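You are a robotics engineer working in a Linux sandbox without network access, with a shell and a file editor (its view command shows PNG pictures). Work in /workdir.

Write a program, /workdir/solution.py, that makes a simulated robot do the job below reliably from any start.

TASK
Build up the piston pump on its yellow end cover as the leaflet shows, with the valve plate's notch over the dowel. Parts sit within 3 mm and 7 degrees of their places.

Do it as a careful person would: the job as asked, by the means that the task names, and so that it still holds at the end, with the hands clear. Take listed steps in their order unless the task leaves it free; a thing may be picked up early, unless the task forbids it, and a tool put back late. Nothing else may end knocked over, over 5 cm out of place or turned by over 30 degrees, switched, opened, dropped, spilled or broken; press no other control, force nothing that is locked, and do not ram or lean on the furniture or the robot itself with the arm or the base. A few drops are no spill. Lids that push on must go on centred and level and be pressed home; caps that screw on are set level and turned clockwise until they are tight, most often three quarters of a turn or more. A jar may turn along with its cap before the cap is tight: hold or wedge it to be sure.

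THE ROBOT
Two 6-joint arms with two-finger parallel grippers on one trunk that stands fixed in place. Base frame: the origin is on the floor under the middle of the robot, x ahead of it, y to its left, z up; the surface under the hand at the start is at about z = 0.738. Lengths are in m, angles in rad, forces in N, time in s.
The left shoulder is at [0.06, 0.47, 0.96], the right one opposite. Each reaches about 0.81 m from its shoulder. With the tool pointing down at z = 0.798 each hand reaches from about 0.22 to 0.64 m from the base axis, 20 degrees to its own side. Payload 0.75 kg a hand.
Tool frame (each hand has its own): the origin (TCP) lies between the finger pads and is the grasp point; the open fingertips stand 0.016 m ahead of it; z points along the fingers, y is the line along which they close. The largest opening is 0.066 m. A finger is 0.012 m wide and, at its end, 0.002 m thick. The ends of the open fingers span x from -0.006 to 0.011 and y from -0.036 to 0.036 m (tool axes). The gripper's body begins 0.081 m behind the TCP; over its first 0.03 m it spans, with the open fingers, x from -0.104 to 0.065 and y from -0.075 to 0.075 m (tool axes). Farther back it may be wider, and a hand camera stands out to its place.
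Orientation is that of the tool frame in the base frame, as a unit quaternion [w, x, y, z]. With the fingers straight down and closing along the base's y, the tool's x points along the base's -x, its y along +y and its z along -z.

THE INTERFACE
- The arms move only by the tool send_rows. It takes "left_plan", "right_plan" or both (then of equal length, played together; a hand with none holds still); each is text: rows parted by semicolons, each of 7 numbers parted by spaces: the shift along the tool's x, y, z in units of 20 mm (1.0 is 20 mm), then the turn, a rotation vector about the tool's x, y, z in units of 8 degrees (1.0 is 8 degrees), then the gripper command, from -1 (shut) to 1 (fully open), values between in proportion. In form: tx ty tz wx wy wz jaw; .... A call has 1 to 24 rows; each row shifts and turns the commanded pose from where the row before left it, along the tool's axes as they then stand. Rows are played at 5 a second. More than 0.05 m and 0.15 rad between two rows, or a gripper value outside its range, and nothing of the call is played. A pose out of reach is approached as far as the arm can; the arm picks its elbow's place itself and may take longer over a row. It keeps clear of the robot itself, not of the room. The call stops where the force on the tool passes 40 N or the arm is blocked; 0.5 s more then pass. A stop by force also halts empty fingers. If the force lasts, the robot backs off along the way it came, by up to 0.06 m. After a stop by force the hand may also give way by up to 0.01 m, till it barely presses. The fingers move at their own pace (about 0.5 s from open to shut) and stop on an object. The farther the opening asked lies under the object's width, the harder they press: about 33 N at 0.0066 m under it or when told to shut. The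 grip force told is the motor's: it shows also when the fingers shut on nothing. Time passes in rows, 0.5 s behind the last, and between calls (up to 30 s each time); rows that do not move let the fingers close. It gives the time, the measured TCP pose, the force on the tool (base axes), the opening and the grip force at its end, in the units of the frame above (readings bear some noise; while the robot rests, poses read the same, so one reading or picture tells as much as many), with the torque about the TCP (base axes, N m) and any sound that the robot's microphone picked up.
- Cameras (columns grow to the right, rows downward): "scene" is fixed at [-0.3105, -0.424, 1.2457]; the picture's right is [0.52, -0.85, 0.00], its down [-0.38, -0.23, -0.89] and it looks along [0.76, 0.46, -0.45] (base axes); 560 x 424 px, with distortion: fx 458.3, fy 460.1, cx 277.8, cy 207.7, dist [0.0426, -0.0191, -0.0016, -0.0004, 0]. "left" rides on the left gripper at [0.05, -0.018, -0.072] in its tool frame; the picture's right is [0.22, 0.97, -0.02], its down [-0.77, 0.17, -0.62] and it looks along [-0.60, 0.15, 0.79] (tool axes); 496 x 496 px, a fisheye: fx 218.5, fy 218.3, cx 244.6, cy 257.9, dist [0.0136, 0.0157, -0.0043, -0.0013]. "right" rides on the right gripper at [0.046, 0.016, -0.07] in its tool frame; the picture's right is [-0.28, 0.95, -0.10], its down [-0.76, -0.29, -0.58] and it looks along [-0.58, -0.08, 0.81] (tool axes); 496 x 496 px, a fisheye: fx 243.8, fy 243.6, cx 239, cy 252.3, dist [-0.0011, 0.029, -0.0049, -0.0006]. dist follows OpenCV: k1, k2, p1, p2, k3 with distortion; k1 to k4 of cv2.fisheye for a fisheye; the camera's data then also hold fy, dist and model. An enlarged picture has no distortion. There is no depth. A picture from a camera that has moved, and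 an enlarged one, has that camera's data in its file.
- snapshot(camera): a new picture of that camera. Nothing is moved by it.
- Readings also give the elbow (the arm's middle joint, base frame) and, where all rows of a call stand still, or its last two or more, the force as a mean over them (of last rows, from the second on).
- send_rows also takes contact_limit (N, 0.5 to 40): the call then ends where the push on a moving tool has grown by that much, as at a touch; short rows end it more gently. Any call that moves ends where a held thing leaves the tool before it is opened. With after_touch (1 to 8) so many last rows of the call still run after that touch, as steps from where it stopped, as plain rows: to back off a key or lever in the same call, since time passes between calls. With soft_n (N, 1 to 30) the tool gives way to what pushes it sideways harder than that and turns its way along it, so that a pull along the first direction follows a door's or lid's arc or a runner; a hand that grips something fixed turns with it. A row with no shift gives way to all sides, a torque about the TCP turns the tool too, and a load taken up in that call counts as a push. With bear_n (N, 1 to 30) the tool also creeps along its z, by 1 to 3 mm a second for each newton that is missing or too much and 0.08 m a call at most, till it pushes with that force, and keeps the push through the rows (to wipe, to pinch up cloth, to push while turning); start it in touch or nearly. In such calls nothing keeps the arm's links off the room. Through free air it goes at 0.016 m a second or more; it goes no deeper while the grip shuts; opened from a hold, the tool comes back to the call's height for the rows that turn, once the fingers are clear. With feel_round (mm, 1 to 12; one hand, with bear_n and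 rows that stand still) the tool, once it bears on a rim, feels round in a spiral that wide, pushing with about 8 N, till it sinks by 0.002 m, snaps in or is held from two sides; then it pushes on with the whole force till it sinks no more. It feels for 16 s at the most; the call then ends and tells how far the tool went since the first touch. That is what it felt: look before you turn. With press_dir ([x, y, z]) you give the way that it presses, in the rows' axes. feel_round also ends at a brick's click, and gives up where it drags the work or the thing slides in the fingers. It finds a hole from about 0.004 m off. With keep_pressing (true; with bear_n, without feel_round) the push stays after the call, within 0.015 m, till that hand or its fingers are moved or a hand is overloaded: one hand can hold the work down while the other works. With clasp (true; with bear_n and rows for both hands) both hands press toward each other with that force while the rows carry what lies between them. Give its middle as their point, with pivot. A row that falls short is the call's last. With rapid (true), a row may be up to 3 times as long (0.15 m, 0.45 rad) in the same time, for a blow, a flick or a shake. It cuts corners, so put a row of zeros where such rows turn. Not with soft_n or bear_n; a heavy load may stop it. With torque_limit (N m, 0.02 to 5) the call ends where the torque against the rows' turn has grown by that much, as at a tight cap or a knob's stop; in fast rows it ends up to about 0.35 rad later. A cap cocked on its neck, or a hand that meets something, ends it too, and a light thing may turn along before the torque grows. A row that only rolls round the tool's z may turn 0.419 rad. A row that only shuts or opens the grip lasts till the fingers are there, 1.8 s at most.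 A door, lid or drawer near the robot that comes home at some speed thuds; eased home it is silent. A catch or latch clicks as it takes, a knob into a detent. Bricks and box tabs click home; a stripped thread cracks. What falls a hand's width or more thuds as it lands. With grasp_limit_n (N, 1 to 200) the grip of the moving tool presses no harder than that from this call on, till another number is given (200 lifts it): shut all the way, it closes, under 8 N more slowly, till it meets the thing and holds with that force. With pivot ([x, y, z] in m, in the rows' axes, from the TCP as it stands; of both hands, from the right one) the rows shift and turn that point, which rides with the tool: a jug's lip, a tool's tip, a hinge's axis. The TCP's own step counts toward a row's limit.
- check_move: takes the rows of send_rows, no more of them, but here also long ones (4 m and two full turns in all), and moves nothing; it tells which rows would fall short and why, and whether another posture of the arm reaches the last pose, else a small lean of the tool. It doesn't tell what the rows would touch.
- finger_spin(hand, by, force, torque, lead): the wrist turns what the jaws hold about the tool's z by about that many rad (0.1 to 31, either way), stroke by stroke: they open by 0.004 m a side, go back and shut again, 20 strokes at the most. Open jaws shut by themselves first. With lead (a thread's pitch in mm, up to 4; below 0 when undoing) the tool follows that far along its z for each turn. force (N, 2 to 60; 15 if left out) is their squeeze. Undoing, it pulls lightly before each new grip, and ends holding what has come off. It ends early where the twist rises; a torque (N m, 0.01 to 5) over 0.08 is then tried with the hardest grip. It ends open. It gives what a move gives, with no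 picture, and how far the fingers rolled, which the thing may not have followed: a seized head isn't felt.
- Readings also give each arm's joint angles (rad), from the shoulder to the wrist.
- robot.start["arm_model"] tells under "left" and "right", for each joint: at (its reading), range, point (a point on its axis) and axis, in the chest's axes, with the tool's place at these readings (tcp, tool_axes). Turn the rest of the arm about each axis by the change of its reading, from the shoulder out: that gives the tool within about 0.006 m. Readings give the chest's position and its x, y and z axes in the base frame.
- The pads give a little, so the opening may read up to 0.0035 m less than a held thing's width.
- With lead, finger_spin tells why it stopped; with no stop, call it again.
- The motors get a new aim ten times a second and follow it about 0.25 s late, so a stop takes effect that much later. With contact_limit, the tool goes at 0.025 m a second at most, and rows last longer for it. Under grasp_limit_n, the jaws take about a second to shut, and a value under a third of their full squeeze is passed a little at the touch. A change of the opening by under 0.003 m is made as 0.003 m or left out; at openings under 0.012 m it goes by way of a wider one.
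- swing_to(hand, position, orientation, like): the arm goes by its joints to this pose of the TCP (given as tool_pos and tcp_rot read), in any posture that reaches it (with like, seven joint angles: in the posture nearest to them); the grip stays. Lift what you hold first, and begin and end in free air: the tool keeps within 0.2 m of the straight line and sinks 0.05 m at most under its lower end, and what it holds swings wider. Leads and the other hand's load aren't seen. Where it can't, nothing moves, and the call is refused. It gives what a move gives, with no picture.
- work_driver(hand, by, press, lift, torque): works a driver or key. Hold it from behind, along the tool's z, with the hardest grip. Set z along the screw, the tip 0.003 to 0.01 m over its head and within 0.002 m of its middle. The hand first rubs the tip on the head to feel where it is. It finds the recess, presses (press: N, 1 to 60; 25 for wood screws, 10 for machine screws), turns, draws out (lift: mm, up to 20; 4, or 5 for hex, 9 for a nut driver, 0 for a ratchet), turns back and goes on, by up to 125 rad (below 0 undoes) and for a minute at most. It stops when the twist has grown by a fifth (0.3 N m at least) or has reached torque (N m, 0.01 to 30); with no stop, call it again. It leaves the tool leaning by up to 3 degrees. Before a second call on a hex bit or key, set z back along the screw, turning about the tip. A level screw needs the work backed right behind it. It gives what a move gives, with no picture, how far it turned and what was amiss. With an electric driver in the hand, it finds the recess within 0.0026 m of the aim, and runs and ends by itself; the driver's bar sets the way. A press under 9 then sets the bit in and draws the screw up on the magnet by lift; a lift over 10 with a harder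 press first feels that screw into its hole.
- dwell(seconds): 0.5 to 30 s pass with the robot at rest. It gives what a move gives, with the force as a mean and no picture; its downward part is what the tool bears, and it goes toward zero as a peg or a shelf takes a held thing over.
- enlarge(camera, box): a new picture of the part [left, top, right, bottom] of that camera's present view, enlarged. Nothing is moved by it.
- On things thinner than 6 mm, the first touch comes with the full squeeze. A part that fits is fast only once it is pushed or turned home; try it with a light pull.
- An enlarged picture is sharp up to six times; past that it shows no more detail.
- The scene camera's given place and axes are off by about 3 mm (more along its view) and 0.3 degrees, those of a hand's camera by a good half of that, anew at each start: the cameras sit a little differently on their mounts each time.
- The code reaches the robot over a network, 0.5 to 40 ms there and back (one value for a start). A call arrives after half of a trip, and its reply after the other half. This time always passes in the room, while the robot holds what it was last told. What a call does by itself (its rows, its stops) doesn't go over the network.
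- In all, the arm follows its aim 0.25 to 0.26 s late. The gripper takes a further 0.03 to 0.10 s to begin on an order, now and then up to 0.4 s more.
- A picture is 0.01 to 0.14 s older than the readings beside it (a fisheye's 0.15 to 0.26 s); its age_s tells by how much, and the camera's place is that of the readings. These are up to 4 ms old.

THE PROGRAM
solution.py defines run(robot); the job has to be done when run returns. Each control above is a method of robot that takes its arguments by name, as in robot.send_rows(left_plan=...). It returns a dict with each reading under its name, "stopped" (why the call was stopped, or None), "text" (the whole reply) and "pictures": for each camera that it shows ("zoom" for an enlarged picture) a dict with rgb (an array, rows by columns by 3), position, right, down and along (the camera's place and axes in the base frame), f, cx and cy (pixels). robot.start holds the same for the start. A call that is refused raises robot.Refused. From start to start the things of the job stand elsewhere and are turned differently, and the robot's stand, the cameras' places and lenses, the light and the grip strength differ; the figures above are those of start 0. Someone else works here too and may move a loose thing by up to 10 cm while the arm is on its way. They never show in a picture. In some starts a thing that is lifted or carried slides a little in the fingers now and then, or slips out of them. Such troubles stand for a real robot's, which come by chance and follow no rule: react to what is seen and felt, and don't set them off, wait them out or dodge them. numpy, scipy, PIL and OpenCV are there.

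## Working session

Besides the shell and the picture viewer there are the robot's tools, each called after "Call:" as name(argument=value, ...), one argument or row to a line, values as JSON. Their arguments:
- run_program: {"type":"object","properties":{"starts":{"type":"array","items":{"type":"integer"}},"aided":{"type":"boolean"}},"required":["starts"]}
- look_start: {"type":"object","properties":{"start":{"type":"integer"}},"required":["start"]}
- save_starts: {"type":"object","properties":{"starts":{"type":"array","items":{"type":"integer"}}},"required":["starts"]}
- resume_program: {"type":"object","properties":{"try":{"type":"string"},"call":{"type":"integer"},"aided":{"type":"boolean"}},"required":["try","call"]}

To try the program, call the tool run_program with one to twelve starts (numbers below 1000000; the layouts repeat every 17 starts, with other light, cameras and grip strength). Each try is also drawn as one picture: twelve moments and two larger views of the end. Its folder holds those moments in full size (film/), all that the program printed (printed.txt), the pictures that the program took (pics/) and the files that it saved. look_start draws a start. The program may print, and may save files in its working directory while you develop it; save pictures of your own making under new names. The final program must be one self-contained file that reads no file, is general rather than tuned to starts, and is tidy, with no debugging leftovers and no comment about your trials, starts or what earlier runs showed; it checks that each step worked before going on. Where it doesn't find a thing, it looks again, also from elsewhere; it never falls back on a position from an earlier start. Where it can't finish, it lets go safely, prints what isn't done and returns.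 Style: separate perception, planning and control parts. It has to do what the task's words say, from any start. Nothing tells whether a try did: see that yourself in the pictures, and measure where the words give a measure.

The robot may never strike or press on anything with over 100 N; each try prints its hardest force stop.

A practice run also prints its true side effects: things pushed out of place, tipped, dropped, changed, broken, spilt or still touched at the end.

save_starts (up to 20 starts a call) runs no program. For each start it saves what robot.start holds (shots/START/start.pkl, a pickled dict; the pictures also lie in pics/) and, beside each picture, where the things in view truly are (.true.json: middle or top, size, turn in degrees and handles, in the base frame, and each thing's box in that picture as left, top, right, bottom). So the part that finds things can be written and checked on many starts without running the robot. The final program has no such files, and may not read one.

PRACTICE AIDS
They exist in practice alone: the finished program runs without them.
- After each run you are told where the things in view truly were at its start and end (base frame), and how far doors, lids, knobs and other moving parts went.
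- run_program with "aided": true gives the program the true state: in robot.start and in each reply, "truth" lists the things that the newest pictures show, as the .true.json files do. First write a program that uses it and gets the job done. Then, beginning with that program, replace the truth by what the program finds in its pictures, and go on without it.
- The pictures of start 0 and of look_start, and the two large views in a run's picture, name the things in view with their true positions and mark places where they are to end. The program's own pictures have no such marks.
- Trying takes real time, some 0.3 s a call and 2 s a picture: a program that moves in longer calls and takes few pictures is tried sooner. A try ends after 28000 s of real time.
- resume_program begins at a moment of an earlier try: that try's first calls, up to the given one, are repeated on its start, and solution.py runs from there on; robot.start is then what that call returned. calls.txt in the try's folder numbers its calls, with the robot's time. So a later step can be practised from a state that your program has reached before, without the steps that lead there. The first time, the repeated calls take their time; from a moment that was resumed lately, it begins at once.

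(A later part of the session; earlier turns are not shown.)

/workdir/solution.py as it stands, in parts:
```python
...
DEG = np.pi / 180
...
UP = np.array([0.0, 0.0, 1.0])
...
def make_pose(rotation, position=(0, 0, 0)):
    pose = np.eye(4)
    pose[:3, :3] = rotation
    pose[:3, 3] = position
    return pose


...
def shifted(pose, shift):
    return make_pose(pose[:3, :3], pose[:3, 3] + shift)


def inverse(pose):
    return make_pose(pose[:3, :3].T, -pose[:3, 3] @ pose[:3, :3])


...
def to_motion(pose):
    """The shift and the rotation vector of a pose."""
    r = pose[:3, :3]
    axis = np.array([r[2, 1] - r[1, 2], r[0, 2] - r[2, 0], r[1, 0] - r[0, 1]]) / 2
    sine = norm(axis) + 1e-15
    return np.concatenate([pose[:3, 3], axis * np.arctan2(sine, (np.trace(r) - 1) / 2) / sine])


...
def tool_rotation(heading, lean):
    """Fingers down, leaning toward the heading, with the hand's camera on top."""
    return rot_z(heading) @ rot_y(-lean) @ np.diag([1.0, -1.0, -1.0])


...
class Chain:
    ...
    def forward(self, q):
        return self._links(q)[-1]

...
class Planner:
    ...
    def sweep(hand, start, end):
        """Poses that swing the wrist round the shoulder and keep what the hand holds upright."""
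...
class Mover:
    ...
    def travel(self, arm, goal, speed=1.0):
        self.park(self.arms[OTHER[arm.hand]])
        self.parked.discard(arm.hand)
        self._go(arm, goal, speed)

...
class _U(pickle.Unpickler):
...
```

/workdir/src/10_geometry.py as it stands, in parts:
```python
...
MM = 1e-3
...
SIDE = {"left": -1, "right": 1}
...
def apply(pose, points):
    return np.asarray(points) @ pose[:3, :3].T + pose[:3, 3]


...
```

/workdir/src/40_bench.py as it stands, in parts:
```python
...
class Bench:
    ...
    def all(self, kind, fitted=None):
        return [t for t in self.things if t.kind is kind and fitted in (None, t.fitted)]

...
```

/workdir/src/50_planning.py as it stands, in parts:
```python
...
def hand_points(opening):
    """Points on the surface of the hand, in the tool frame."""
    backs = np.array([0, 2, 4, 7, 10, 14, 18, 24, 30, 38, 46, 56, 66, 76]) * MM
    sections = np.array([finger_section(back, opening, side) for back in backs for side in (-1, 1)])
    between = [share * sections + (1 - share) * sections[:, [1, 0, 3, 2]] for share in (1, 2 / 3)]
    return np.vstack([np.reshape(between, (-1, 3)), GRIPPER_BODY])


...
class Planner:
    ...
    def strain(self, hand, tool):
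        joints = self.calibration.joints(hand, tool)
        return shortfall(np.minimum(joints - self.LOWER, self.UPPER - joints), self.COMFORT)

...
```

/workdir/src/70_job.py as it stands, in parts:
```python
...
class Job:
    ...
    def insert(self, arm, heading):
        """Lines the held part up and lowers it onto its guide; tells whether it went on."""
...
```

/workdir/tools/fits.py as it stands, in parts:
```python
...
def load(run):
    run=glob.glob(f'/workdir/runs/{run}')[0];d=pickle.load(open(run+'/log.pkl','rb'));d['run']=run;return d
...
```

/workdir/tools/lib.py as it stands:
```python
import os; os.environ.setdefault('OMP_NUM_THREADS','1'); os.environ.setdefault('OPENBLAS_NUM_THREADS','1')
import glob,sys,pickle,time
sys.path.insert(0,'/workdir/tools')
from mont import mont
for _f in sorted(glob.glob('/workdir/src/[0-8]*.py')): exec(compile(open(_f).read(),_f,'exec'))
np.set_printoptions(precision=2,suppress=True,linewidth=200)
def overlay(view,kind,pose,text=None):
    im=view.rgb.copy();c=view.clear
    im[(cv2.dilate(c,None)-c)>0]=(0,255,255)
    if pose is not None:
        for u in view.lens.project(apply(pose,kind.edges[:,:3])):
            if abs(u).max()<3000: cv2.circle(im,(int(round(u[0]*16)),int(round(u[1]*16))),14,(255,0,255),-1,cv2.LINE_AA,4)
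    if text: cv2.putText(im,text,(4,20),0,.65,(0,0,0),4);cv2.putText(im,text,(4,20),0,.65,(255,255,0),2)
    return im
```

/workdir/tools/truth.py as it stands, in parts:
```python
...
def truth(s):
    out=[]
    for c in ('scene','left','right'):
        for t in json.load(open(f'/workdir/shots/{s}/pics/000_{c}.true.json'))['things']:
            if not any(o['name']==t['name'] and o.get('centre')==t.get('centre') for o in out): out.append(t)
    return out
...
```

```bash
cd /workdir && ls runs/013_start1 && for s in 1 2 3 5; do echo == $s; grep -E "rec |PICK|TROUBLE|CHECKPOINT" runs/013_start$s/trace.txt | grep -v "end cover" | awk '/CHECKPOINT/{c++} c<2' | cut -c1-110; python3 -c "
from tools.truth import truth
import numpy as np
print('; '.join('%s %.0f %.0f %.0f'%(t['name'][-12:],t['centre'][0]*1e3,t['centre'][1]*1e3,t['foot_top_z'][1]*1e3) for t in truth($s)))"; done
```

```text
calls.txt
ck_176.pkl
ck_304.pkl
film
film.png
log.pkl
pics
printed.txt
solution.py
trace.txt
== 1
  46   60.0   rec retainer plate [354.55  77.85 769.99] -8.8 dz 1.0
  48   60.0   rec piston [ 498.25 -219.86  801.47] 0.0 dz -1.0
  49   60.0   rec piston [ 552.77 -163.05  801.43] -0.0 dz -1.1
  51   60.0   rec spring [ 315.6  -125.46  758.1 ] -0.0 dz -3.5
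  70   69.2   rec piston [ 557.89 -338.26  800.93] 0.0 dz -1.8
  80   73.1   rec piston [ 356.93 -172.53  800.94] 0.0 dz -1.4
  83   73.1   rec ball guide [532.9   56.48 761.75] -0.0 dz -3.2
  99   84.2   rec thrust plate [343.31 253.5  773.15] 0.0 dz -0.3
 100   84.2   rec thrust plate [396.23 408.45 775.77] -0.0 dz 7.8
 127  103.5   rec piston [ 319.56 -225.68  800.73] 0.0 dz -0.8
 128  103.5   rec piston [ 348.32 -247.33  800.59] -0.0 dz -1.2
 131  103.5   rec drive shaft [ 485.75 -398.69  879.81] -0.0 dz 0.6
 146  118.4   rec valve plate [348.59 166.77 772.01] -116.9 dz 0.4
 176  149.7 CHECKPOINT valve plate
 176  149.7 PICK valve plate [348.59 166.77 772.01] left lean 39 head -7 -> -20 cost 2.04 real 147 cpu 17
 180  154.6   rec valve plate [348.29 168.8  772.51] -116.7 dz 0.0
 183  156.4   rec valve plate [347.8  169.13 772.13] -116.7 dz -0.0
 286  567.6 TROUBLE the valve plate is not in the fingers
 287  568.3 TROUBLE the valve plate is no longer where it was
valve plate 353 166 773; inder barrel 399 404 791; arrel spring 319 -126 759; ball guide 537 54 763; tainer plate 359 78 770; drive shaft 488 -400 881; thrust plate 346 254 775; pump piston 361 -173 802; pump piston 352 -249 802; pump piston 323 -227 802; pump piston 331 -489 802; pump piston 556 -164 802; pump piston 502 -221 802; pump piston 561 -340 802; mp end cover 453 -89 785; parts board 400 169 768
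== 2
  52   62.4   rec ball guide [369.9  -55.2  758.09] -0.0 dz -1.9
  69   71.0   rec drive shaft [ 507.86 -368.11  876.26] 0.0 dz 0.0
  77   74.8   rec piston [ 566.21 -238.34  797.05] -0.0 dz -2.5
  78   74.8   rec piston [ 591.05 -105.77  797.1 ] -0.0 dz -0.9
  79   74.8   rec piston [ 489.22 -183.47  796.96] 0.0 dz -2.2
  86   81.7   rec retainer plate [382.05 114.32 765.93] 20.9 dz 0.4
  93   86.2   rec valve plate [363.98 288.09 767.91] 89.5 dz -0.6
  94   86.2   rec cylinder barrel [437.33 315.83 794.32] -5.5 dz -1.0
  95   86.2   rec thrust plate [374.12 199.85 769.2 ] -0.0 dz -1.2
 104   94.6   rec spring [609.15 108.45 753.44] 0.0 dz -1.0
 115  104.0   rec piston [ 378.92 -282.8   796.3 ] -0.0 dz -1.1
 116  104.0   rec piston [ 546.81 -186.92  796.29] 0.0 dz -0.0
 168  148.4 CHECKPOINT valve plate
 168  148.4 PICK valve plate [363.98 288.09 767.91] left lean 33 head -166 -> -36 cost 2.45 real 135 cpu 12
 172  156.2   rec valve plate [365.44 288.05 768.1 ] 89.6 dz 0.1
 176  159.0   rec valve plate [365.38 288.03 768.19] 89.6 dz 0.1
 276  272.4   rec valve plate [494.5  -68.78 781.63] -140.3 dz -0.3
valve plate 360 288 768; inder barrel 432 316 795; arrel spring 604 110 754; ball guide 366 -57 758; tainer plate 379 113 765; drive shaft 505 -367 876; thrust plate 369 201 770; pump piston 543 -187 797; pump piston 355 -375 797; pump piston 376 -282 797; pump piston 412 -460 797; pump piston 588 -105 797; pump piston 486 -183 797; pump piston 563 -237 797; mp end cover 491 -69 781; parts board 417 206 763
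== 3
  62   65.3   rec drive shaft [ 448.11 -305.92  877.8 ] -0.0 dz -0.2
  85   81.2   rec valve plate [410.26 213.05 769.17] 133.2 dz -0.5
  86   81.2   rec retainer plate [422.69 299.79 766.69] 10.4 dz 0.6
  88   81.2   rec cylinder barrel [535.89 191.24 795.82] -11.5 dz -1.2
  95   85.9   rec thrust plate [439.38 386.24 770.95] 0.0 dz -0.3
  99   85.9   rec ball guide [565.79 344.46 759.18] 0.0 dz 3.5
 108   92.8   rec piston [554.48 -13.66 797.84] -0.0 dz -2.1
 122  102.2   rec piston [ 553.5  -232.37  797.89] 0.0 dz -0.4
 123  102.2   rec piston [ 575.77 -138.45  797.94] 0.0 dz -1.1
 124  102.2   rec piston [ 535.2  -363.67  797.9 ] 0.0 dz -0.2
 125  102.2   rec piston [ 334.29 -215.95  797.72] -0.0 dz -1.6
 126  102.2   rec piston [ 412.6  -214.67  797.94] 0.0 dz 1.6
 147  115.7   rec spring [336.25 103.25 754.53] -0.0 dz -7.6
 177  140.9   rec piston [324.42 -93.5  797.72] -0.0 dz -1.9
 177  140.9 CHECKPOINT valve plate
 177  140.9 PICK valve plate [410.26 213.05 769.17] left lean 27 head 143 -> -64 cost 2.32 real 135 cpu 12
 181  148.8   rec valve plate [410.39 213.55 768.91] 133.3 dz 0.0
 184  150.8   rec valve plate [410.32 213.65 769.05] 133.3 dz 0.0
 225  198.1   rec valve plate [451.86  12.09 783.26] -74.3 dz 0.1
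valve plate 409 213 771; inder barrel 534 191 798; arrel spring 335 102 757; ball guide 558 344 770; tainer plate 422 299 768; drive shaft 445 -307 879; thrust plate 437 386 773; pump piston 321 -93 800; pump piston 411 -215 804; pump piston 332 -216 800; pump piston 531 -364 800; pump piston 552 -14 800; pump piston 573 -140 800; pump piston 550 -233 800; mp end cover 449 12 784; parts board 470 292 766
== 5
  49   61.6   rec cylinder barrel [335.87 -86.53 777.86] -3.7 dz -0.4
  67   70.0   rec piston [ 675.34 -280.08  789.02] -0.0 dz -0.8
  68   70.0   rec piston [ 407.9  -377.36  788.83] -0.0 dz -1.3
  69   70.0   rec piston [ 395.47 -272.73  788.72] -0.0 dz -1.2
  72   70.0   rec drive shaft [ 528.53 -329.03  867.99] 0.0 dz 0.7
  78   73.7   rec piston [ 398.07 -149.03  788.78] -0.0 dz -1.8
  86   81.1   rec valve plate [322.2  174.33 759.72] -170.4 dz -0.1
  91   84.7   rec retainer plate [316.23 263.02 757.59] 14.1 dz 0.5
  92   84.7   rec thrust plate [312.92 349.79 760.99] 0.0 dz -1.4
  93   84.7   rec ball guide [384.49 386.26 750.1 ] 0.0 dz 3.5
 103   91.7   rec spring [566.09 174.83 745.66] -0.0 dz -3.1
 115  101.9   rec piston [ 525.39 -244.54  792.77] -0.0 dz -1.1
 116  101.9   rec piston [ 320.22 -293.01  788.62] -0.0 dz -1.6
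 138  119.8   rec piston [ 352.19 -329.08  788.62] -0.0 dz 0.2
 138  119.8 CHECKPOINT valve plate
 138  119.8 PICK valve plate [322.2  174.33 759.72] left lean 27 head -154 -> -64 cost 2.12 real 114 cpu 10
 143  130.0   rec valve plate [322.55 174.22 759.78] -170.4 dz 0.1
 146  132.0   rec valve plate [322.52 174.04 759.76] -170.4 dz 0.0
 187  177.0   rec valve plate [479.6   -7.78 773.74] -80.7 dz 0.0
valve plate 325 175 761; inder barrel 340 -86 779; arrel spring 569 177 747; ball guide 386 387 760; tainer plate 319 264 758; drive shaft 534 -327 869; thrust plate 315 351 763; pump piston 401 -271 790; pump piston 326 -292 790; pump piston 357 -329 790; pump piston 414 -376 790; pump piston 403 -148 790; pump piston 530 -243 794; pump piston 680 -278 790; parts board 368 266 756; mp end cover 483 -6 774
```

```bash
cd /workdir && awk '$1>=176 && $1<=290' runs/013_start1/trace.txt | cut -c1-170 | head -90
```

```text
 176  149.7 CHECKPOINT valve plate
 176  149.7 PICK valve plate [348.59 166.77 772.01] left lean 39 head -7 -> -20 cost 2.04 real 147 cpu 17
 177  153.1     follow [338.45 168.03 830.92] [-0.91 -1.22  0.75]
 177  153.1     open 66.0 -> 66.0
 180  154.6   fit l valve plate q0.82 [-1.57 -1.64  0.2 ] [0.28 0.45 0.04]
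 180  154.6   rec valve plate [348.29 168.8  772.51] -116.7 dz 0.0
 181  155.7     follow [338.15 170.07 797.45] [ 0.95 -3.36 16.98]
 181  155.7     open 66.0 -> 66.0
 183  156.4   fit l valve plate q0.82 [-0.06 -0.13 -0.23] [ 0.22  0.23 -0.02]
 183  156.4   rec valve plate [347.8  169.13 772.13] -116.7 dz -0.0
 184  157.7     step [ 1.21 -3.5   3.23] [0.09 0.58 0.35] [-1.  1.  1.] [-0.69  2.54 -0.8 ] 0.73
 185  158.4     step [ 1.21 -3.5  13.23] [0.09 0.58 0.35] [-1.  1.  1.] [ -1.21   3.5  -13.23] 0.69
 186  159.2     step [ 1.21 -3.5  19.23] [0.09 0.58 0.35] [-1.  1.  1.] [ -1.21   3.5  -19.23] 0.69
 187  159.9     step [ 1.21 -3.5  22.73] [0.09 0.58 0.35] [-1.  1.  1.] [ -1.21   3.5  -22.73] 0.69
 188  160.6     step [ 1.21 -3.5  25.23] [0.09 0.58 0.35] [-1.  1.  1.] [ -1.49   4.04 -25.59] 0.70
 189  161.3     step [ 1.21 -3.5  27.23] [0.09 0.58 0.35] [-1.  1.  1.] [ -3.22   7.26 -29.76] 0.97
 190  162.0     step [ 1.21 -3.5  15.23] [0.09 0.58 0.35] [-1.  1.  1.] [ -3.86   8.45 -18.56] 1.11
 191  162.8     step [ 1.21 -3.5   3.23] [0.09 0.58 0.35] [-1.  1.  1.] [-3.23  7.28 -5.77] 0.97
 192  163.7     step [ 1.21 -3.5  13.23] [0.09 0.58 0.35] [-1.  1.  1.] [ -1.21   3.5  -13.23] 0.69
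 193  164.4     step [ 1.21 -3.5  19.23] [0.09 0.58 0.35] [-1.  1.  1.] [ -3.62   8.01 -22.26] 1.05
 194  165.1     step [ 1.21 -3.5  22.73] [0.09 0.58 0.35] [-1.  1.  1.] [ -3.86   8.45 -26.06] 1.11
 195  165.8     step [ 1.21 -3.5  25.23] [0.09 0.58 0.35] [-1.  1.  1.] [ -3.86   8.45 -28.56] 1.11
 196  166.6     step [ 1.21 -3.5  27.23] [0.09 0.58 0.35] [-1.  1.  1.] [ -3.86   8.45 -30.56] 1.11
 197  168.1     step [  7.78 -15.82  15.68] [-2.01  2.18 -1.19] [-1.  1.  1.] [ -3.86   8.45 -18.56] 1.11
 198  171.2     step [ 25.1  -67.18 238.35] [ 3.78 -2.43  1.03] [-1. -1.  1.] [-6.63 13.63  6.12] 1.97
 201  186.2     step [-146.02  107.74  146.54] [ 11.39 -34.35   1.56] [-1.  1.  1.] [ -23.7    63.77 -230.43] 7.05
 204  199.5     step [-264.85  205.68  120.61] [ 28.45 -65.02   6.61] [-1.  1. -1.] [ 152.   -119.77 -131.47] 40.10
 209  216.7     step [-248.08  211.55  133.82] [ 41.24 -61.58   1.19] [-1.  1. -1.] [ 264.82 -205.82 -118.1 ] 74.35
 214  238.8     step [-265.55  216.46  193.47] [ 69.93 -60.52 -13.49] [-1.  1. -1.] [ 247.22 -210.01 -131.36] 76.51
 219  258.6     step [-277.68  220.6   239.65] [ 86.53 -60.41 -13.52] [ 1.  1. -1.] [ 264.55 -214.57 -193.98] 94.10
 224  279.6     step [-276.57  217.3   227.08] [ 87.1  -59.27 -14.62] [ 1.  1. -1.] [ 277.54 -218.94 -227.24] 106.17
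 229  304.2     step [-272.2   211.89  200.93] [ 85.32 -59.94 -14.47] [ 1.  1. -1.] [ 276.54 -215.72 -202.94] 105.93
 234  328.8     step [-267.05  206.92  211.47] [ 89.21 -53.38 -20.69] [ 1.  1. -1.] [ 272.49 -210.62 -212.95] 104.76
 239  352.4     step [-264.87  205.98  223.5 ] [ 92.65 -47.95 -26.07] [ 1.  1. -1.] [ 267.79 -206.2  -221.67] 105.41
 244  376.2     step [-261.69  203.09  231.85] [ 94.63 -43.42 -29.87] [ 1.  1. -1.] [ 265.84 -205.47 -229.83] 106.86
 249  399.9     step [-260.78  203.47  234.9 ] [ 95.78 -41.62 -31.76] [ 1.  1. -1.] [ 262.63 -202.77 -235.42] 107.84
 254  423.3     step [-260.73  203.86  237.47] [ 96.56 -38.72 -32.98] [ 1.  1. -1.] [ 262.   -203.16 -237.46] 108.58
 259  446.9     step [-260.37  204.39  239.24] [ 97.11 -37.05 -33.93] [ 1.  1. -1.] [ 261.92 -203.64 -239.66] 108.53
 264  470.3     step [-260.58  204.82  233.98] [ 96.59 -38.32 -32.68] [ 1.  1. -1.] [ 261.52 -204.14 -233.95] 108.73
 269  493.7     step [-260.57  205.89  239.93] [ 97.52 -35.92 -35.25] [ 1.  1. -1.] [ 261.58 -204.59 -240.19] 108.39
 274  517.2     step [-261.56  207.74  244.35] [ 98.09 -34.31 -36.96] [ 1.  1. -1.] [ 261.58 -205.37 -243.89] 109.19
 279  540.9     step [-263.55  211.05  247.22] [ 98.5  -33.17 -38.07] [ 1.  1. -1.] [ 262.45 -207.   -246.71] 109.75
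 284  564.6     step [-262.49  212.3   251.59] [ 98.35 -32.53 -38.47] [ 1.  1. -1.] [ 264.04 -210.04 -248.48] 110.24
 285  566.5     open 55.0 -> 55.0
 286  567.6     open 0.0 -> 0.0
 286  567.6 TROUBLE the valve plate is not in the fingers
 287  568.3 TROUBLE the valve plate is no longer where it was
 288  569.5     follow [ 42.57 413.23 935.54] [ 34.33 -25.89 108.13]
 289  571.0     open 66.0 -> 65.9
```

```bash
cd /workdir && awk '$1>=84 && $1<=150' runs/013_start1/trace.txt | grep -E "fit|rec" | cut -c1-120 | head -70; python3 tools/fits.py 013_start1 'c>84 and c<150 and ("plate" in k or "barrel" in k)'
```

```text
  84   73.1   fit r ball guide q0.13 [ 5.84  3.45 -7.21] [-0.1   0.41  0.  ]
  85   73.1   fit r drive shaft q0.16 [0.03 1.57 1.46] [0.04 0.15 0.  ]
  86   73.1   fit r drive shaft q0.27 [-7.48 -2.47 -8.31] [ 0.25 -0.47 -0.  ]
  91   80.0   fit l piston q0.19 [ -1.45   1.77 -11.55] [-0.03 -0.02  0.  ]
  92   80.0   fit l drive shaft q0.43 [0.07 0.05 4.3 ] [-0.05 -0.03  0.  ]
  97   84.2   fit l cylinder barrel q0.43 [ 1.27  0.69 -3.99] [ 0.61 -0.39  0.82]
  98   84.2   fit l cylinder barrel q0.14 [1.47 1.1  5.21] [  0.41  -0.01 -25.64]
  99   84.2   fit l thrust plate q1.00 [ 0.41 -0.75 -2.15] [-0.02  0.02  0.  ]
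  99   84.2   rec thrust plate [343.31 253.5  773.15] 0.0 dz -0.3
 100   84.2   fit l thrust plate q0.55 [-0.19 -1.39 10.43] [-0.15  0.06 -0.  ]
 100   84.2   rec thrust plate [396.23 408.45 775.77] -0.0 dz 7.8
 101   84.2   fit l piston q0.12 [1.41 2.19 1.65] [-0.    0.01  0.  ]
 102   84.2   fit l drive shaft q0.41 [ 0.23 -0.93 -2.63] [ 0.16  0.15 -0.  ]
 107   88.7   fit l drive shaft q0.28 [ 0.08 -0.07  0.6 ] [-0.13 -0.01  0.  ]
 112   92.9   fit l piston q0.19 [-6.16  0.48 -7.86] [-0.08 -0.23  0.  ]
 113   92.9   fit l piston q0.07 [-1.12 -0.24 -1.82] [0.03 0.01 0.  ]
 114   92.9   fit l drive shaft q0.40 [ 0.88  0.04 -0.02] [ 0.02 -0.2  -0.  ]
 120  100.0   fit r piston q0.04 [ 0.64 -0.7  -2.96] [ 0. -0.  0.]
 121  100.0   fit r piston q0.04 [ 1.63 -2.14 -2.96] [0.05 0.05 0.  ]
 122  100.0   fit r drive shaft q0.20 [  2.57  -0.39 -15.12] [0.   0.03 0.  ]
 123  100.0   fit r drive shaft q0.24 [ 1.62 -7.4  -7.77] [ 0.28  0.12 -0.  ]
 127  103.5   fit r piston q1.00 [-2.9  -0.37 -2.89] [0.02 0.02 0.  ]
 127  103.5   rec piston [ 319.56 -225.68  800.73] 0.0 dz -0.8
 128  103.5   fit r piston q1.00 [-2.75 -1.17 -3.52] [ 0.01 -0.01 -0.  ]
 128  103.5   rec piston [ 348.32 -247.33  800.59] -0.0 dz -1.2
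 129  103.5   fit r piston q0.07 [-0.91 -0.49 -0.09] [-0.04  0.1   0.  ]
 130  103.5   fit r piston q0.09 [ 2.45 -0.5  -4.62] [0.03 0.11 0.  ]
 131  103.5   fit r drive shaft q0.83 [-0.16 -0.43  0.53] [ 0.1   0.25 -0.  ]
 131  103.5   rec drive shaft [ 485.75 -398.69  879.81] -0.0 dz 0.6
 132  103.5   fit r drive shaft q0.20 [-0.97  0.24  1.05] [ 0.08 -0.05  0.  ]
 146  118.4   fit r valve plate q0.84 [-1.08 -0.57  0.26] [-0.24 -0.67  3.17]
 146  118.4   rec valve plate [348.59 166.77 772.01] -116.9 dz 0.4
 150  122.9   fit r piston q0.05 [ 0.66 -0.04 -2.62] [ 0.01  0.01 -0.  ]
5
```

```bash
cd /workdir && sed -n 178,203p runs/013_start1/calls.txt | cut -c1-260; python3 - <<'E'
import sys; sys.path.insert(0,'tools')
from fits import *
d=load('013_start1')
for e in d['log']:
    if e['t']=='send' and 168<=e['call']<=210: print(e['call'],e['hand'],e['aim'],e['joints'],e['tool'][:3,3]/MM)
E
```

```text
178 153.8 s send_rows
179 154.6 s send_rows
180 154.6 s enlarge
181 155.7 s send_rows
182 156.4 s send_rows
183 156.4 s enlarge
184 157.7 s send_rows
185 158.4 s send_rows
186 159.2 s send_rows
187 159.9 s send_rows
188 160.6 s send_rows
189 161.3 s send_rows
190 162.0 s send_rows
191 162.8 s send_rows
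192 163.7 s send_rows
193 164.4 s send_rows
194 165.1 s send_rows
195 165.8 s send_rows
196 166.6 s send_rows
197 168.1 s send_rows
198 171.2 s send_rows
199 176.5 s send_rows
200 181.8 s send_rows
201 186.2 s send_rows
202 191.5 s send_rows
203 196.8 s send_rows
169 left [ 1.19  0.23  1.58 -0.17  0.98 -2.63] [ 1.18  0.25  1.57 -0.18  0.99 -2.63] [271.66  32.19 971.18]
170 left [ 1.19  0.23  1.58 -0.17  0.98 -2.63] [ 1.18  0.25  1.57 -0.18  0.99 -2.63] [271.47  32.58 970.79]
171 left [ 1.19  0.23  1.58 -0.17  0.98 -2.63] [ 1.18  0.25  1.57 -0.18  0.99 -2.63] [271.47  32.58 970.79]
173 left [ 0.4  -0.68  2.5  -0.22  1.04 -2.41] [ 0.4  -0.69  2.51 -0.21  1.02 -2.43] [262.22 425.92 966.44]
174 left [ 0.4  -0.68  2.5  -0.22  1.04 -2.41] [ 0.4  -0.69  2.51 -0.21  1.03 -2.43] [261.72 426.28 966.35]
175 left [ 0.4  -0.68  2.5  -0.22  1.04 -2.41] [ 0.4  -0.69  2.51 -0.21  1.03 -2.43] [261.72 426.28 966.35]
177 left [ 1.09  0.31  2.19 -1.24  0.56 -1.13] [ 1.08  0.3   2.2  -1.24  0.55 -1.14] [337.53 166.81 831.67]
178 left [ 1.09  0.31  2.19 -1.24  0.56 -1.13] [ 1.08  0.3   2.2  -1.24  0.56 -1.14] [337.91 166.68 831.42]
179 left [ 1.09  0.31  2.19 -1.24  0.56 -1.13] [ 1.08  0.3   2.2  -1.24  0.56 -1.14] [337.91 166.68 831.42]
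181 left [ 1.07  0.41  2.22 -1.41  0.53 -0.94] [ 1.08  0.35  2.2  -1.33  0.55 -1.04] [339.1  166.72 814.43]
182 left [ 1.07  0.41  2.22 -1.41  0.53 -0.94] [ 1.08  0.35  2.2  -1.33  0.55 -1.04] [339.19 166.73 814.33]
184 left [ 1.07  0.41  2.23 -1.42  0.52 -0.92] [ 1.08  0.35  2.2  -1.33  0.55 -1.04] [338.8  166.92 814.19]
185 left [ 1.07  0.45  2.24 -1.51  0.52 -0.83] [ 1.08  0.35  2.2  -1.33  0.55 -1.04] [338.8  166.92 814.19]
186 left [ 1.07  0.51  2.24 -1.62  0.52 -0.69] [ 1.08  0.35  2.2  -1.33  0.55 -1.04] [338.8  166.92 814.19]
187 left [ 1.07  0.58  2.24 -1.75  0.52 -0.55] [ 1.08  0.35  2.2  -1.33  0.55 -1.04] [338.8  166.92 814.19]
188 left [ 1.06  0.67  2.23 -1.88  0.54 -0.4 ] [ 1.08  0.35  2.2  -1.33  0.55 -1.04] [338.8  166.92 814.19]
189 left [ 1.06  0.77  2.22 -2.02  0.58 -0.24] [ 1.08  0.35  2.2  -1.33  0.55 -1.04] [338.8  166.92 814.19]
190 left [ 1.06  0.83  2.23 -2.11  0.61 -0.14] [ 1.08  0.35  2.2  -1.33  0.55 -1.04] [338.8  166.92 814.19]
191 left [ 1.06  0.85  2.24 -2.16  0.63 -0.08] [ 1.08  0.35  2.2  -1.33  0.55 -1.04] [338.8  166.92 814.19]
192 left [ 1.05  0.9   2.23 -2.2   0.65 -0.03] [ 1.08  0.35  2.2  -1.33  0.55 -1.04] [338.8  166.92 814.19]
193 left [ 1.05  0.98  2.22 -2.27  0.69  0.05] [ 1.08  0.35  2.2  -1.33  0.55 -1.04] [338.8  166.92 814.19]
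194 left [ 1.05  1.08  2.18 -2.32  0.73  0.12] [ 1.08  0.35  2.2  -1.33  0.55 -1.04] [338.8  166.92 814.19]
195 left [ 1.04  1.18  2.14 -2.37  0.77  0.18] [ 1.08  0.35  2.2  -1.33  0.55 -1.04] [338.8  166.92 814.19]
196 left [ 1.04  1.22  2.07 -2.41  0.81  0.23] [ 1.08  0.35  2.2  -1.33  0.55 -1.04] [338.8  166.92 814.19]
197 left [ 1.04  1.22  2.05 -2.44  0.84  0.26] [ 1.08  0.37  2.18 -1.41  0.53 -0.94] [345.24 154.92 814.34]
198 left [ 1.07  0.36  2.22 -1.36  0.54 -0.99] [ 1.1   0.17  1.51 -0.58  1.18 -2.04] [ 362.96  102.49 1049.83]
201 left [ 1.05  0.53  2.69 -1.85  0.15 -0.34] [ 1.1  -0.26  2.22 -0.16  1.28 -2.1 ] [196.8  275.13 952.04]
204 left [ 1.03  1.02  2.64 -2.55 -0.25  0.3 ] [ 1.09 -0.24  2.48  0.15  1.54 -2.19] [ 83.86 369.06 919.82]
209 left [ 1.02  1.22  2.47 -3.05 -0.73  0.89] [ 1.08 -0.15  2.42  0.07  1.63 -2.01] [100.38 373.06 928.3 ]
```

View /workdir/v/a.png

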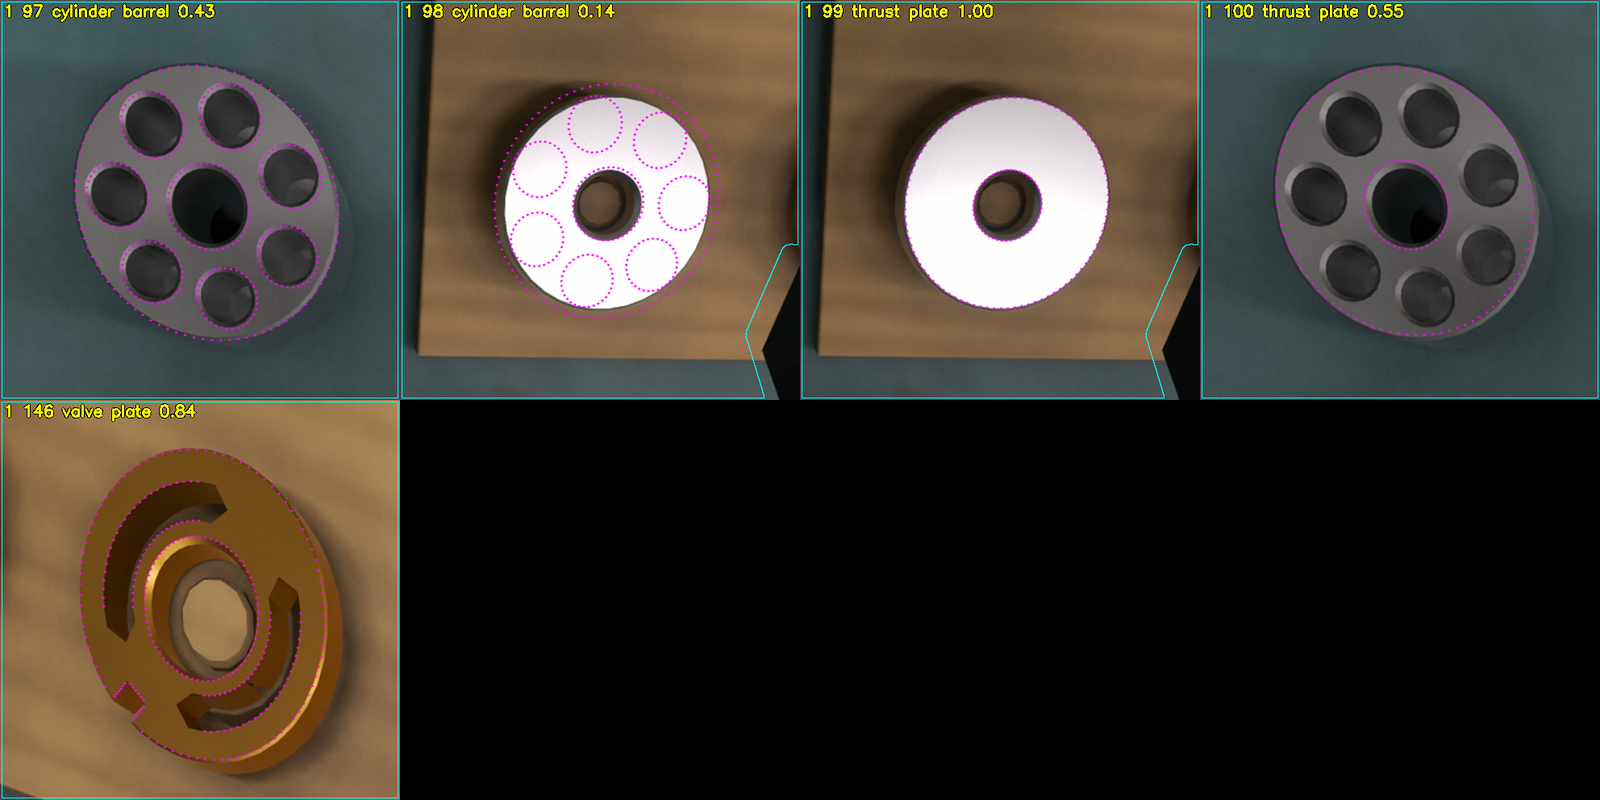

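View /workdir/runs/013_start1/film.png

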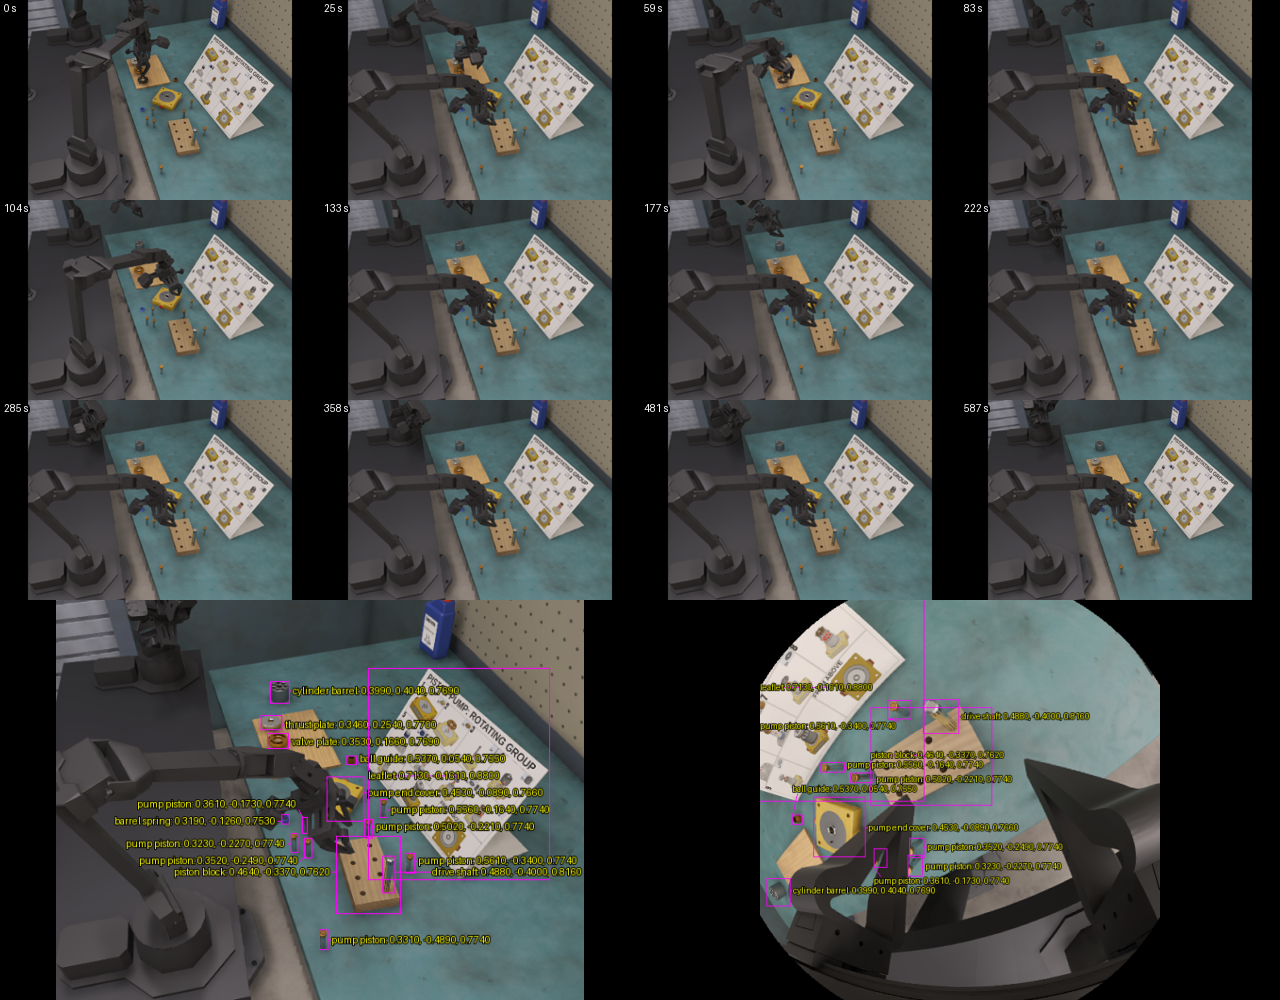

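```bash
cd /workdir && cat > tools/build.sh <<'E'
#!/bin/bash
# [CK=runs/X/ck_N.pkl] build.sh [dev files...]  -> solution.py
cd /workdir; cat src/[0-9]*.py > solution.py
if [ -n "$CK" ]; then python3 -c "
import base64,zlib,re
print('\n\nCK=%r;CKCALL=%s'%(base64.b64encode(zlib.compress(open('$CK','rb').read())),re.findall(r'ck_(\d+)','$CK')[0]))" >> solution.py; fi
for f in "$@"; do cat dev/$f.py >> solution.py; done; python3 -c "import ast;ast.parse(open('solution.py').read())" && wc -l solution.py
E
cat > dev/x1.py <<'E'
def _run(robot):
    global ROBOT
    import base64,zlib,io
    ROBOT=robot;job=JOB[0]=_U(io.BytesIO(zlib.decompress(base64.b64decode(CK)))).load();CALL[0]=CKCALL
    arm=job.mover.arms['left']
    def row(a,b):
        m=to_motion(inverse(a)@b);return ' '.join('%.5f'%v for v in (*m[:3]/.02,*m[3:]/(8*DEG),1))
    cur=arm.chain.forward(arm.aim)
    for x,y,h,l in [(.339,.167,-7,39),(.36,.167,0,39),(.38,.167,0,39),(.30,.167,0,39),(.27,.167,0,39),(.36,.167,0,49),(.38,.167,0,49),(.3,.0,0,27),(.26,.0,0,0),(.24,.2,180,0),(.25,.1,-90,30),(.22,.1,-90,30),(.34,.45,0,39),(.30,.45,0,20),(.26,.4,0,0)]:
        a=make_pose(tool_rotation(h*DEG,l*DEG),(x,y,.9));b=shifted(a,-.16*UP)
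        P=job.planner.sweep('left',cur,a);P=[P[int(i)] for i in np.linspace(0,len(P)-1,6)]+[b]
        r=robot.check_move(left_plan='; '.join(row(p,q) for p,q in zip(P,P[1:])))
        print((x,y,h,l),r['text'][:330].replace('\n',' | '))
    print([k for k in r])
    a=make_pose(tool_rotation(-7*DEG,39*DEG),(.339,.167,.84))
    job.mover.travel(arm,a)
    cur=arm.chain.forward(arm.aim)
    r=robot.send_rows(left_plan='; '.join(row(cur,shifted(cur,-.015*UP)) for _ in range(3)))
    print(cur[:3,3],r['text'],[k for k in r])
    r=robot.send_rows(left_plan='; '.join(row(cur,shifted(cur,.015*UP)) for _ in range(3)))
    print(r['left_tool_pos'])
E
CK=runs/013_start1/ck_176.pkl tools/build.sh hooks x1
```

```text
1827 solution.py
```

Call:
resume_program(
  try="013_start1",
  call=176,
)

```text
start 1: the program ran to its end; ended at 155 s after 18 calls; force stops 0; side effects: none; picture: runs/014_start1/film.png
truly, at the start (base frame, m): valve plate middle [0.353, 0.166, 0.769], turned -117.0 degrees; cylinder barrel middle [0.399, 0.404, 0.769], turned -154.0 degrees; barrel spring middle [0.319, -0.126, 0.753], turned 77.0 degrees; ball guide middle [0.537, 0.054, 0.755], turned -9.0 degrees; retainer plate middle [0.359, 0.078, 0.767], turned 94.0 degrees; drive shaft middle [0.488, -0.4, 0.816], turned 135.0 degrees; thrust plate middle [0.346, 0.254, 0.77], turned 71.0 degrees; pump piston middle [0.361, -0.173, 0.774], turned 40.0 degrees; pump piston middle [0.352, -0.249, 0.774], turned -156.0 degrees; pump piston middle [0.323, -0.227, 0.774], turned -110.0 degrees; pump piston middle [0.331, -0.489, 0.774], turned 5.0 degrees; pump piston middle [0.556, -0.164, 0.774], turned 115.0 degrees; pump piston middle [0.502, -0.221, 0.774],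 turned -159.0 degrees; pump piston middle [0.561, -0.34, 0.774], turned 98.0 degrees; pump end cover middle [0.453, -0.089, 0.766], turned -130.0 degrees; parts board middle [0.4, 0.169, 0.757], turned -86.0 degrees
truly, at the end (base frame, m): valve plate middle [0.353, 0.166, 0.769], turned -117.0 degrees; cylinder barrel middle [0.399, 0.404, 0.769], turned -154.0 degrees; barrel spring middle [0.319, -0.126, 0.753], turned 77.0 degrees; ball guide middle [0.537, 0.054, 0.755], turned -9.0 degrees; retainer plate middle [0.359, 0.078, 0.767], turned 94.0 degrees; drive shaft middle [0.488, -0.4, 0.816], turned 135.0 degrees; thrust plate middle [0.346, 0.254, 0.77], turned 71.0 degrees; pump piston middle [0.361, -0.173, 0.774], turned 40.0 degrees; pump piston middle [0.352, -0.249, 0.774], turned -156.0 degrees; pump piston middle [0.323, -0.227, 0.774], turned -110.0 degrees; pump piston middle [0.331, -0.489, 0.774], turned 5.0 degrees; pump piston middle [0.556, -0.164, 0.774], turned 115.0 degrees; pump piston middle [0.502, -0.221, 0.774], turned -159.0 degrees; pump piston middle [0.561, -0.34, 0.774], turned 98.0 degrees; parts board middle [0.4, 0.169, 0.757], turned -86.0 degrees; piston block middle [0.464, -0.337, 0.762], turned -91.0 degrees
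ry row is in reach
(0.25, 0.1, -90, 30) every row is in reach
(0.22, 0.1, -90, 30) left hand would fall short: row 6 (row 6: the arm would meet the robot's body; short by 0.083 m and 0.0 rad; no clear posture reaches the last pose from here; it does with the tool turned by [-0.367, 0.314, -0.192] rad about the base axes)
(0.34, 0.45, 0, 39) left hand would fall short: row 6 (row 6: the arm can't take that pose from this posture; short by 0.145 m and 0.0 rad; another posture of the arm reaches the last pose)
(0.3, 0.45, 0, 20) left hand would fall short: row 6 (row 6: the arm would meet the robot's body; short by 0.088 m and 0.0 rad; no clear posture reaches the last pose from here; it does with the tool turned by [0.0, 0.262, 0.0] rad about the base axes)
(0.26, 0.4, 0, 0) left hand would fall short: row 6 (row 6: the arm would meet the robot's body; short by 0.044 m and 0.0 rad; no clear posture reaches the last pose from here; it does with the tool turned by [-0.192, 0.192, 0.0] rad about the base axes)
['stopped', 'text', 'left hand would fall short', 'pictures']
[0.34 0.16 0.84] time: 153.4
left_tool_pos: [0.3382, 0.1626, 0.8119]
left_tcp_rot: [0.026, 0.942, -0.065, 0.329]
left_ft_force: [-1.3, 2.7, 2.6]
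left_ft_torque: [0.05, 0.0, 0.03]
left_width: 0.066
left_grip_force: 0.0
left_joint angles: [1.077, 0.367, 0.0, 2.194, -1.337, 0.539, -1.023]
left_elbow: [0.1369, 0.326, 1.2191]
left hand out of reach, approached as far as the arm can: row 3 (row 3: the arm would meet the robot's body; short by 0.015 m and 0.0 rad)
right_tool_pos: [0.3896, -0.4037, 0.9761]
right_tcp_rot: [0.025, 0.964, -0.09, 0.25]
right_ft_force: [-4.4, -1.2, -0.8]
right_ft_torque: [-0.02, 0.08, 0.02]
right_width: 0.066
right_grip_force: 0.0
right_joint angles: [0.347, -0.29, 0.0, 2.25, -0.368, 0.77, -2.398]
right_elbow: [0.033, -0.4801, 1.265]
left joints allow a turn about the tool's z of: [1.92, -4.014]
chest position: [0.0, 0.0002, 0.9601]
chest axes: [[1.0, 0.0, 0.0], [0.0, 1.0, 0.0], [0.0, 0.0, 1.0]] ['stopped', 'text', 'time', 'left_tool_pos', 'left_tcp_rot', 'left_ft_force', 'left_ft_torque', 'left_width', 'left_grip_force', 'left_joint angles', 'left_elbow', 'left hand out of reach, approached as far as the arm can', 'right_tool_pos', 'right_tcp_rot', 'right_ft_force', 'right_ft_torque', 'right_width', 'right_grip_force', 'right_joint angles', 'right_elbow', "left joints allow a turn about the tool's z of", 'chest position', 'chest axes', 'pictures']
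[0.3363, 0.1655, 0.8476]
```

```bash
cd /workdir && head -12 runs/014_start1/printed.txt | cut -c1-170; cat > dev/x1.py <<'E'
def _run(robot):
    global ROBOT
    import base64,zlib,io,re
    ROBOT=robot;job=JOB[0]=_U(io.BytesIO(zlib.decompress(base64.b64decode(CK)))).load();CALL[0]=CKCALL
    def row(a,b):
        m=to_motion(inverse(a)@b);return ' '.join('%.5f'%v for v in (*m[:3]/.02,*m[3:]/(8*DEG),1))
    rng=np.random.default_rng(0);out=[]
    while len(out)<400:
        hand=['left','right'][len(out)%2];arm=job.mover.arms[hand];cur=arm.chain.forward(arm.aim)
        x,y,h,l=rng.uniform(.2,.42),-SIDE[hand]*rng.uniform(-.1,.55),rng.uniform(-180,180),rng.uniform(0,55)
        a=make_pose(tool_rotation(h*DEG,l*DEG),(x,y,.93));b=shifted(a,-.19*UP)
        if not all(np.isfinite(job.planner.strain(hand,t)) for t in (a,b)): continue
        if apply(b,np.vstack([hand_points(.066),[[0,0,-.2]]]))[:,0].min()>.235: continue
        P=job.planner.sweep(hand,cur,a);P=[P[int(i)] for i in np.linspace(0,len(P)-1,8)]+[b]
        r=robot.check_move(**{hand+'_plan':'; '.join(row(p,q) for p,q in zip(P,P[1:]))})
        out.append((hand,b,r['text']))
    pickle.dump(out,open('probe.pkl','wb'))
E
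CK=runs/013_start1/ck_176.pkl tools/build.sh hooks x1
```

```text
(0.339, 0.167, -7, 39) every row is in reach
(0.36, 0.167, 0, 39) every row is in reach
(0.38, 0.167, 0, 39) every row is in reach
(0.3, 0.167, 0, 39) left hand would fall short: row 6 (row 6: the arm would meet the robot's body; short by 0.082 m and 0.0 rad; no clear posture reaches the last pose fr
(0.27, 0.167, 0, 39) left hand would fall short: row 6 (row 6: the arm would meet the robot's body; short by 0.084 m and 0.0 rad; no clear posture reaches the last pose f
(0.36, 0.167, 0, 49) every row is in reach
(0.38, 0.167, 0, 49) every row is in reach
(0.3, 0.0, 0, 27) left hand would fall short: row 6 (row 6: the arm would meet the robot's body; short by 0.049 m and 0.0 rad; no clear posture reaches the last pose from
(0.26, 0.0, 0, 0) every row is in reach
(0.24, 0.2, 180, 0) every row is in reach
(0.25, 0.1, -90, 30) every row is in reach
(0.22, 0.1, -90, 30) left hand would fall short: row 6 (row 6: the arm would meet the robot's body; short by 0.083 m and 0.0 rad; no clear posture reaches the last pose f
1823 solution.py
```

Call:
resume_program(
  try="013_start1",
  call=176,
)

```text
start 1: the program ran to its end; ended at 152 s after 400 calls; force stops 0; side effects: none; picture: runs/015_start1/film.png
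truly, at the start (base frame, m): valve plate middle [0.353, 0.166, 0.769], turned -117.0 degrees; cylinder barrel middle [0.399, 0.404, 0.769], turned -154.0 degrees; barrel spring middle [0.319, -0.126, 0.753], turned 77.0 degrees; ball guide middle [0.537, 0.054, 0.755], turned -9.0 degrees; retainer plate middle [0.359, 0.078, 0.767], turned 94.0 degrees; drive shaft middle [0.488, -0.4, 0.816], turned 135.0 degrees; thrust plate middle [0.346, 0.254, 0.77], turned 71.0 degrees; pump piston middle [0.361, -0.173, 0.774], turned 40.0 degrees; pump piston middle [0.352, -0.249, 0.774], turned -156.0 degrees; pump piston middle [0.323, -0.227, 0.774], turned -110.0 degrees; pump piston middle [0.331, -0.489, 0.774], turned 5.0 degrees; pump piston middle [0.556, -0.164, 0.774], turned 115.0 degrees; pump piston middle [0.502, -0.221, 0.774], turned -159.0 degrees; pump piston middle [0.561, -0.34, 0.774], turned 98.0 degrees; pump end cover middle [0.453, -0.089, 0.766], turned -130.0 degrees; parts board middle [0.4, 0.169, 0.757], turned -86.0 degrees
truly, at the end (base frame, m): valve plate middle [0.353, 0.166, 0.769], turned -117.0 degrees; cylinder barrel middle [0.399, 0.404, 0.769], turned -154.0 degrees; barrel spring middle [0.319, -0.126, 0.753], turned 77.0 degrees; ball guide middle [0.537, 0.054, 0.755], turned -9.0 degrees; retainer plate middle [0.359, 0.078, 0.767], turned 94.0 degrees; drive shaft middle [0.488, -0.4, 0.816], turned 135.0 degrees; thrust plate middle [0.346, 0.254, 0.77], turned 71.0 degrees; pump piston middle [0.361, -0.173, 0.774], turned 40.0 degrees; pump piston middle [0.352, -0.249, 0.774], turned -156.0 degrees; pump piston middle [0.323, -0.227, 0.774], turned -110.0 degrees; pump piston middle [0.331, -0.489, 0.774],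 turned 5.0 degrees; pump piston middle [0.556, -0.164, 0.774], turned 115.0 degrees; pump piston middle [0.502, -0.221, 0.774], turned -159.0 degrees; pump piston middle [0.561, -0.34, 0.774], turned 98.0 degrees; piston block middle [0.464, -0.337, 0.762], turned -91.0 degrees; parts board middle [0.4, 0.169, 0.757], turned -86.0 degrees
```

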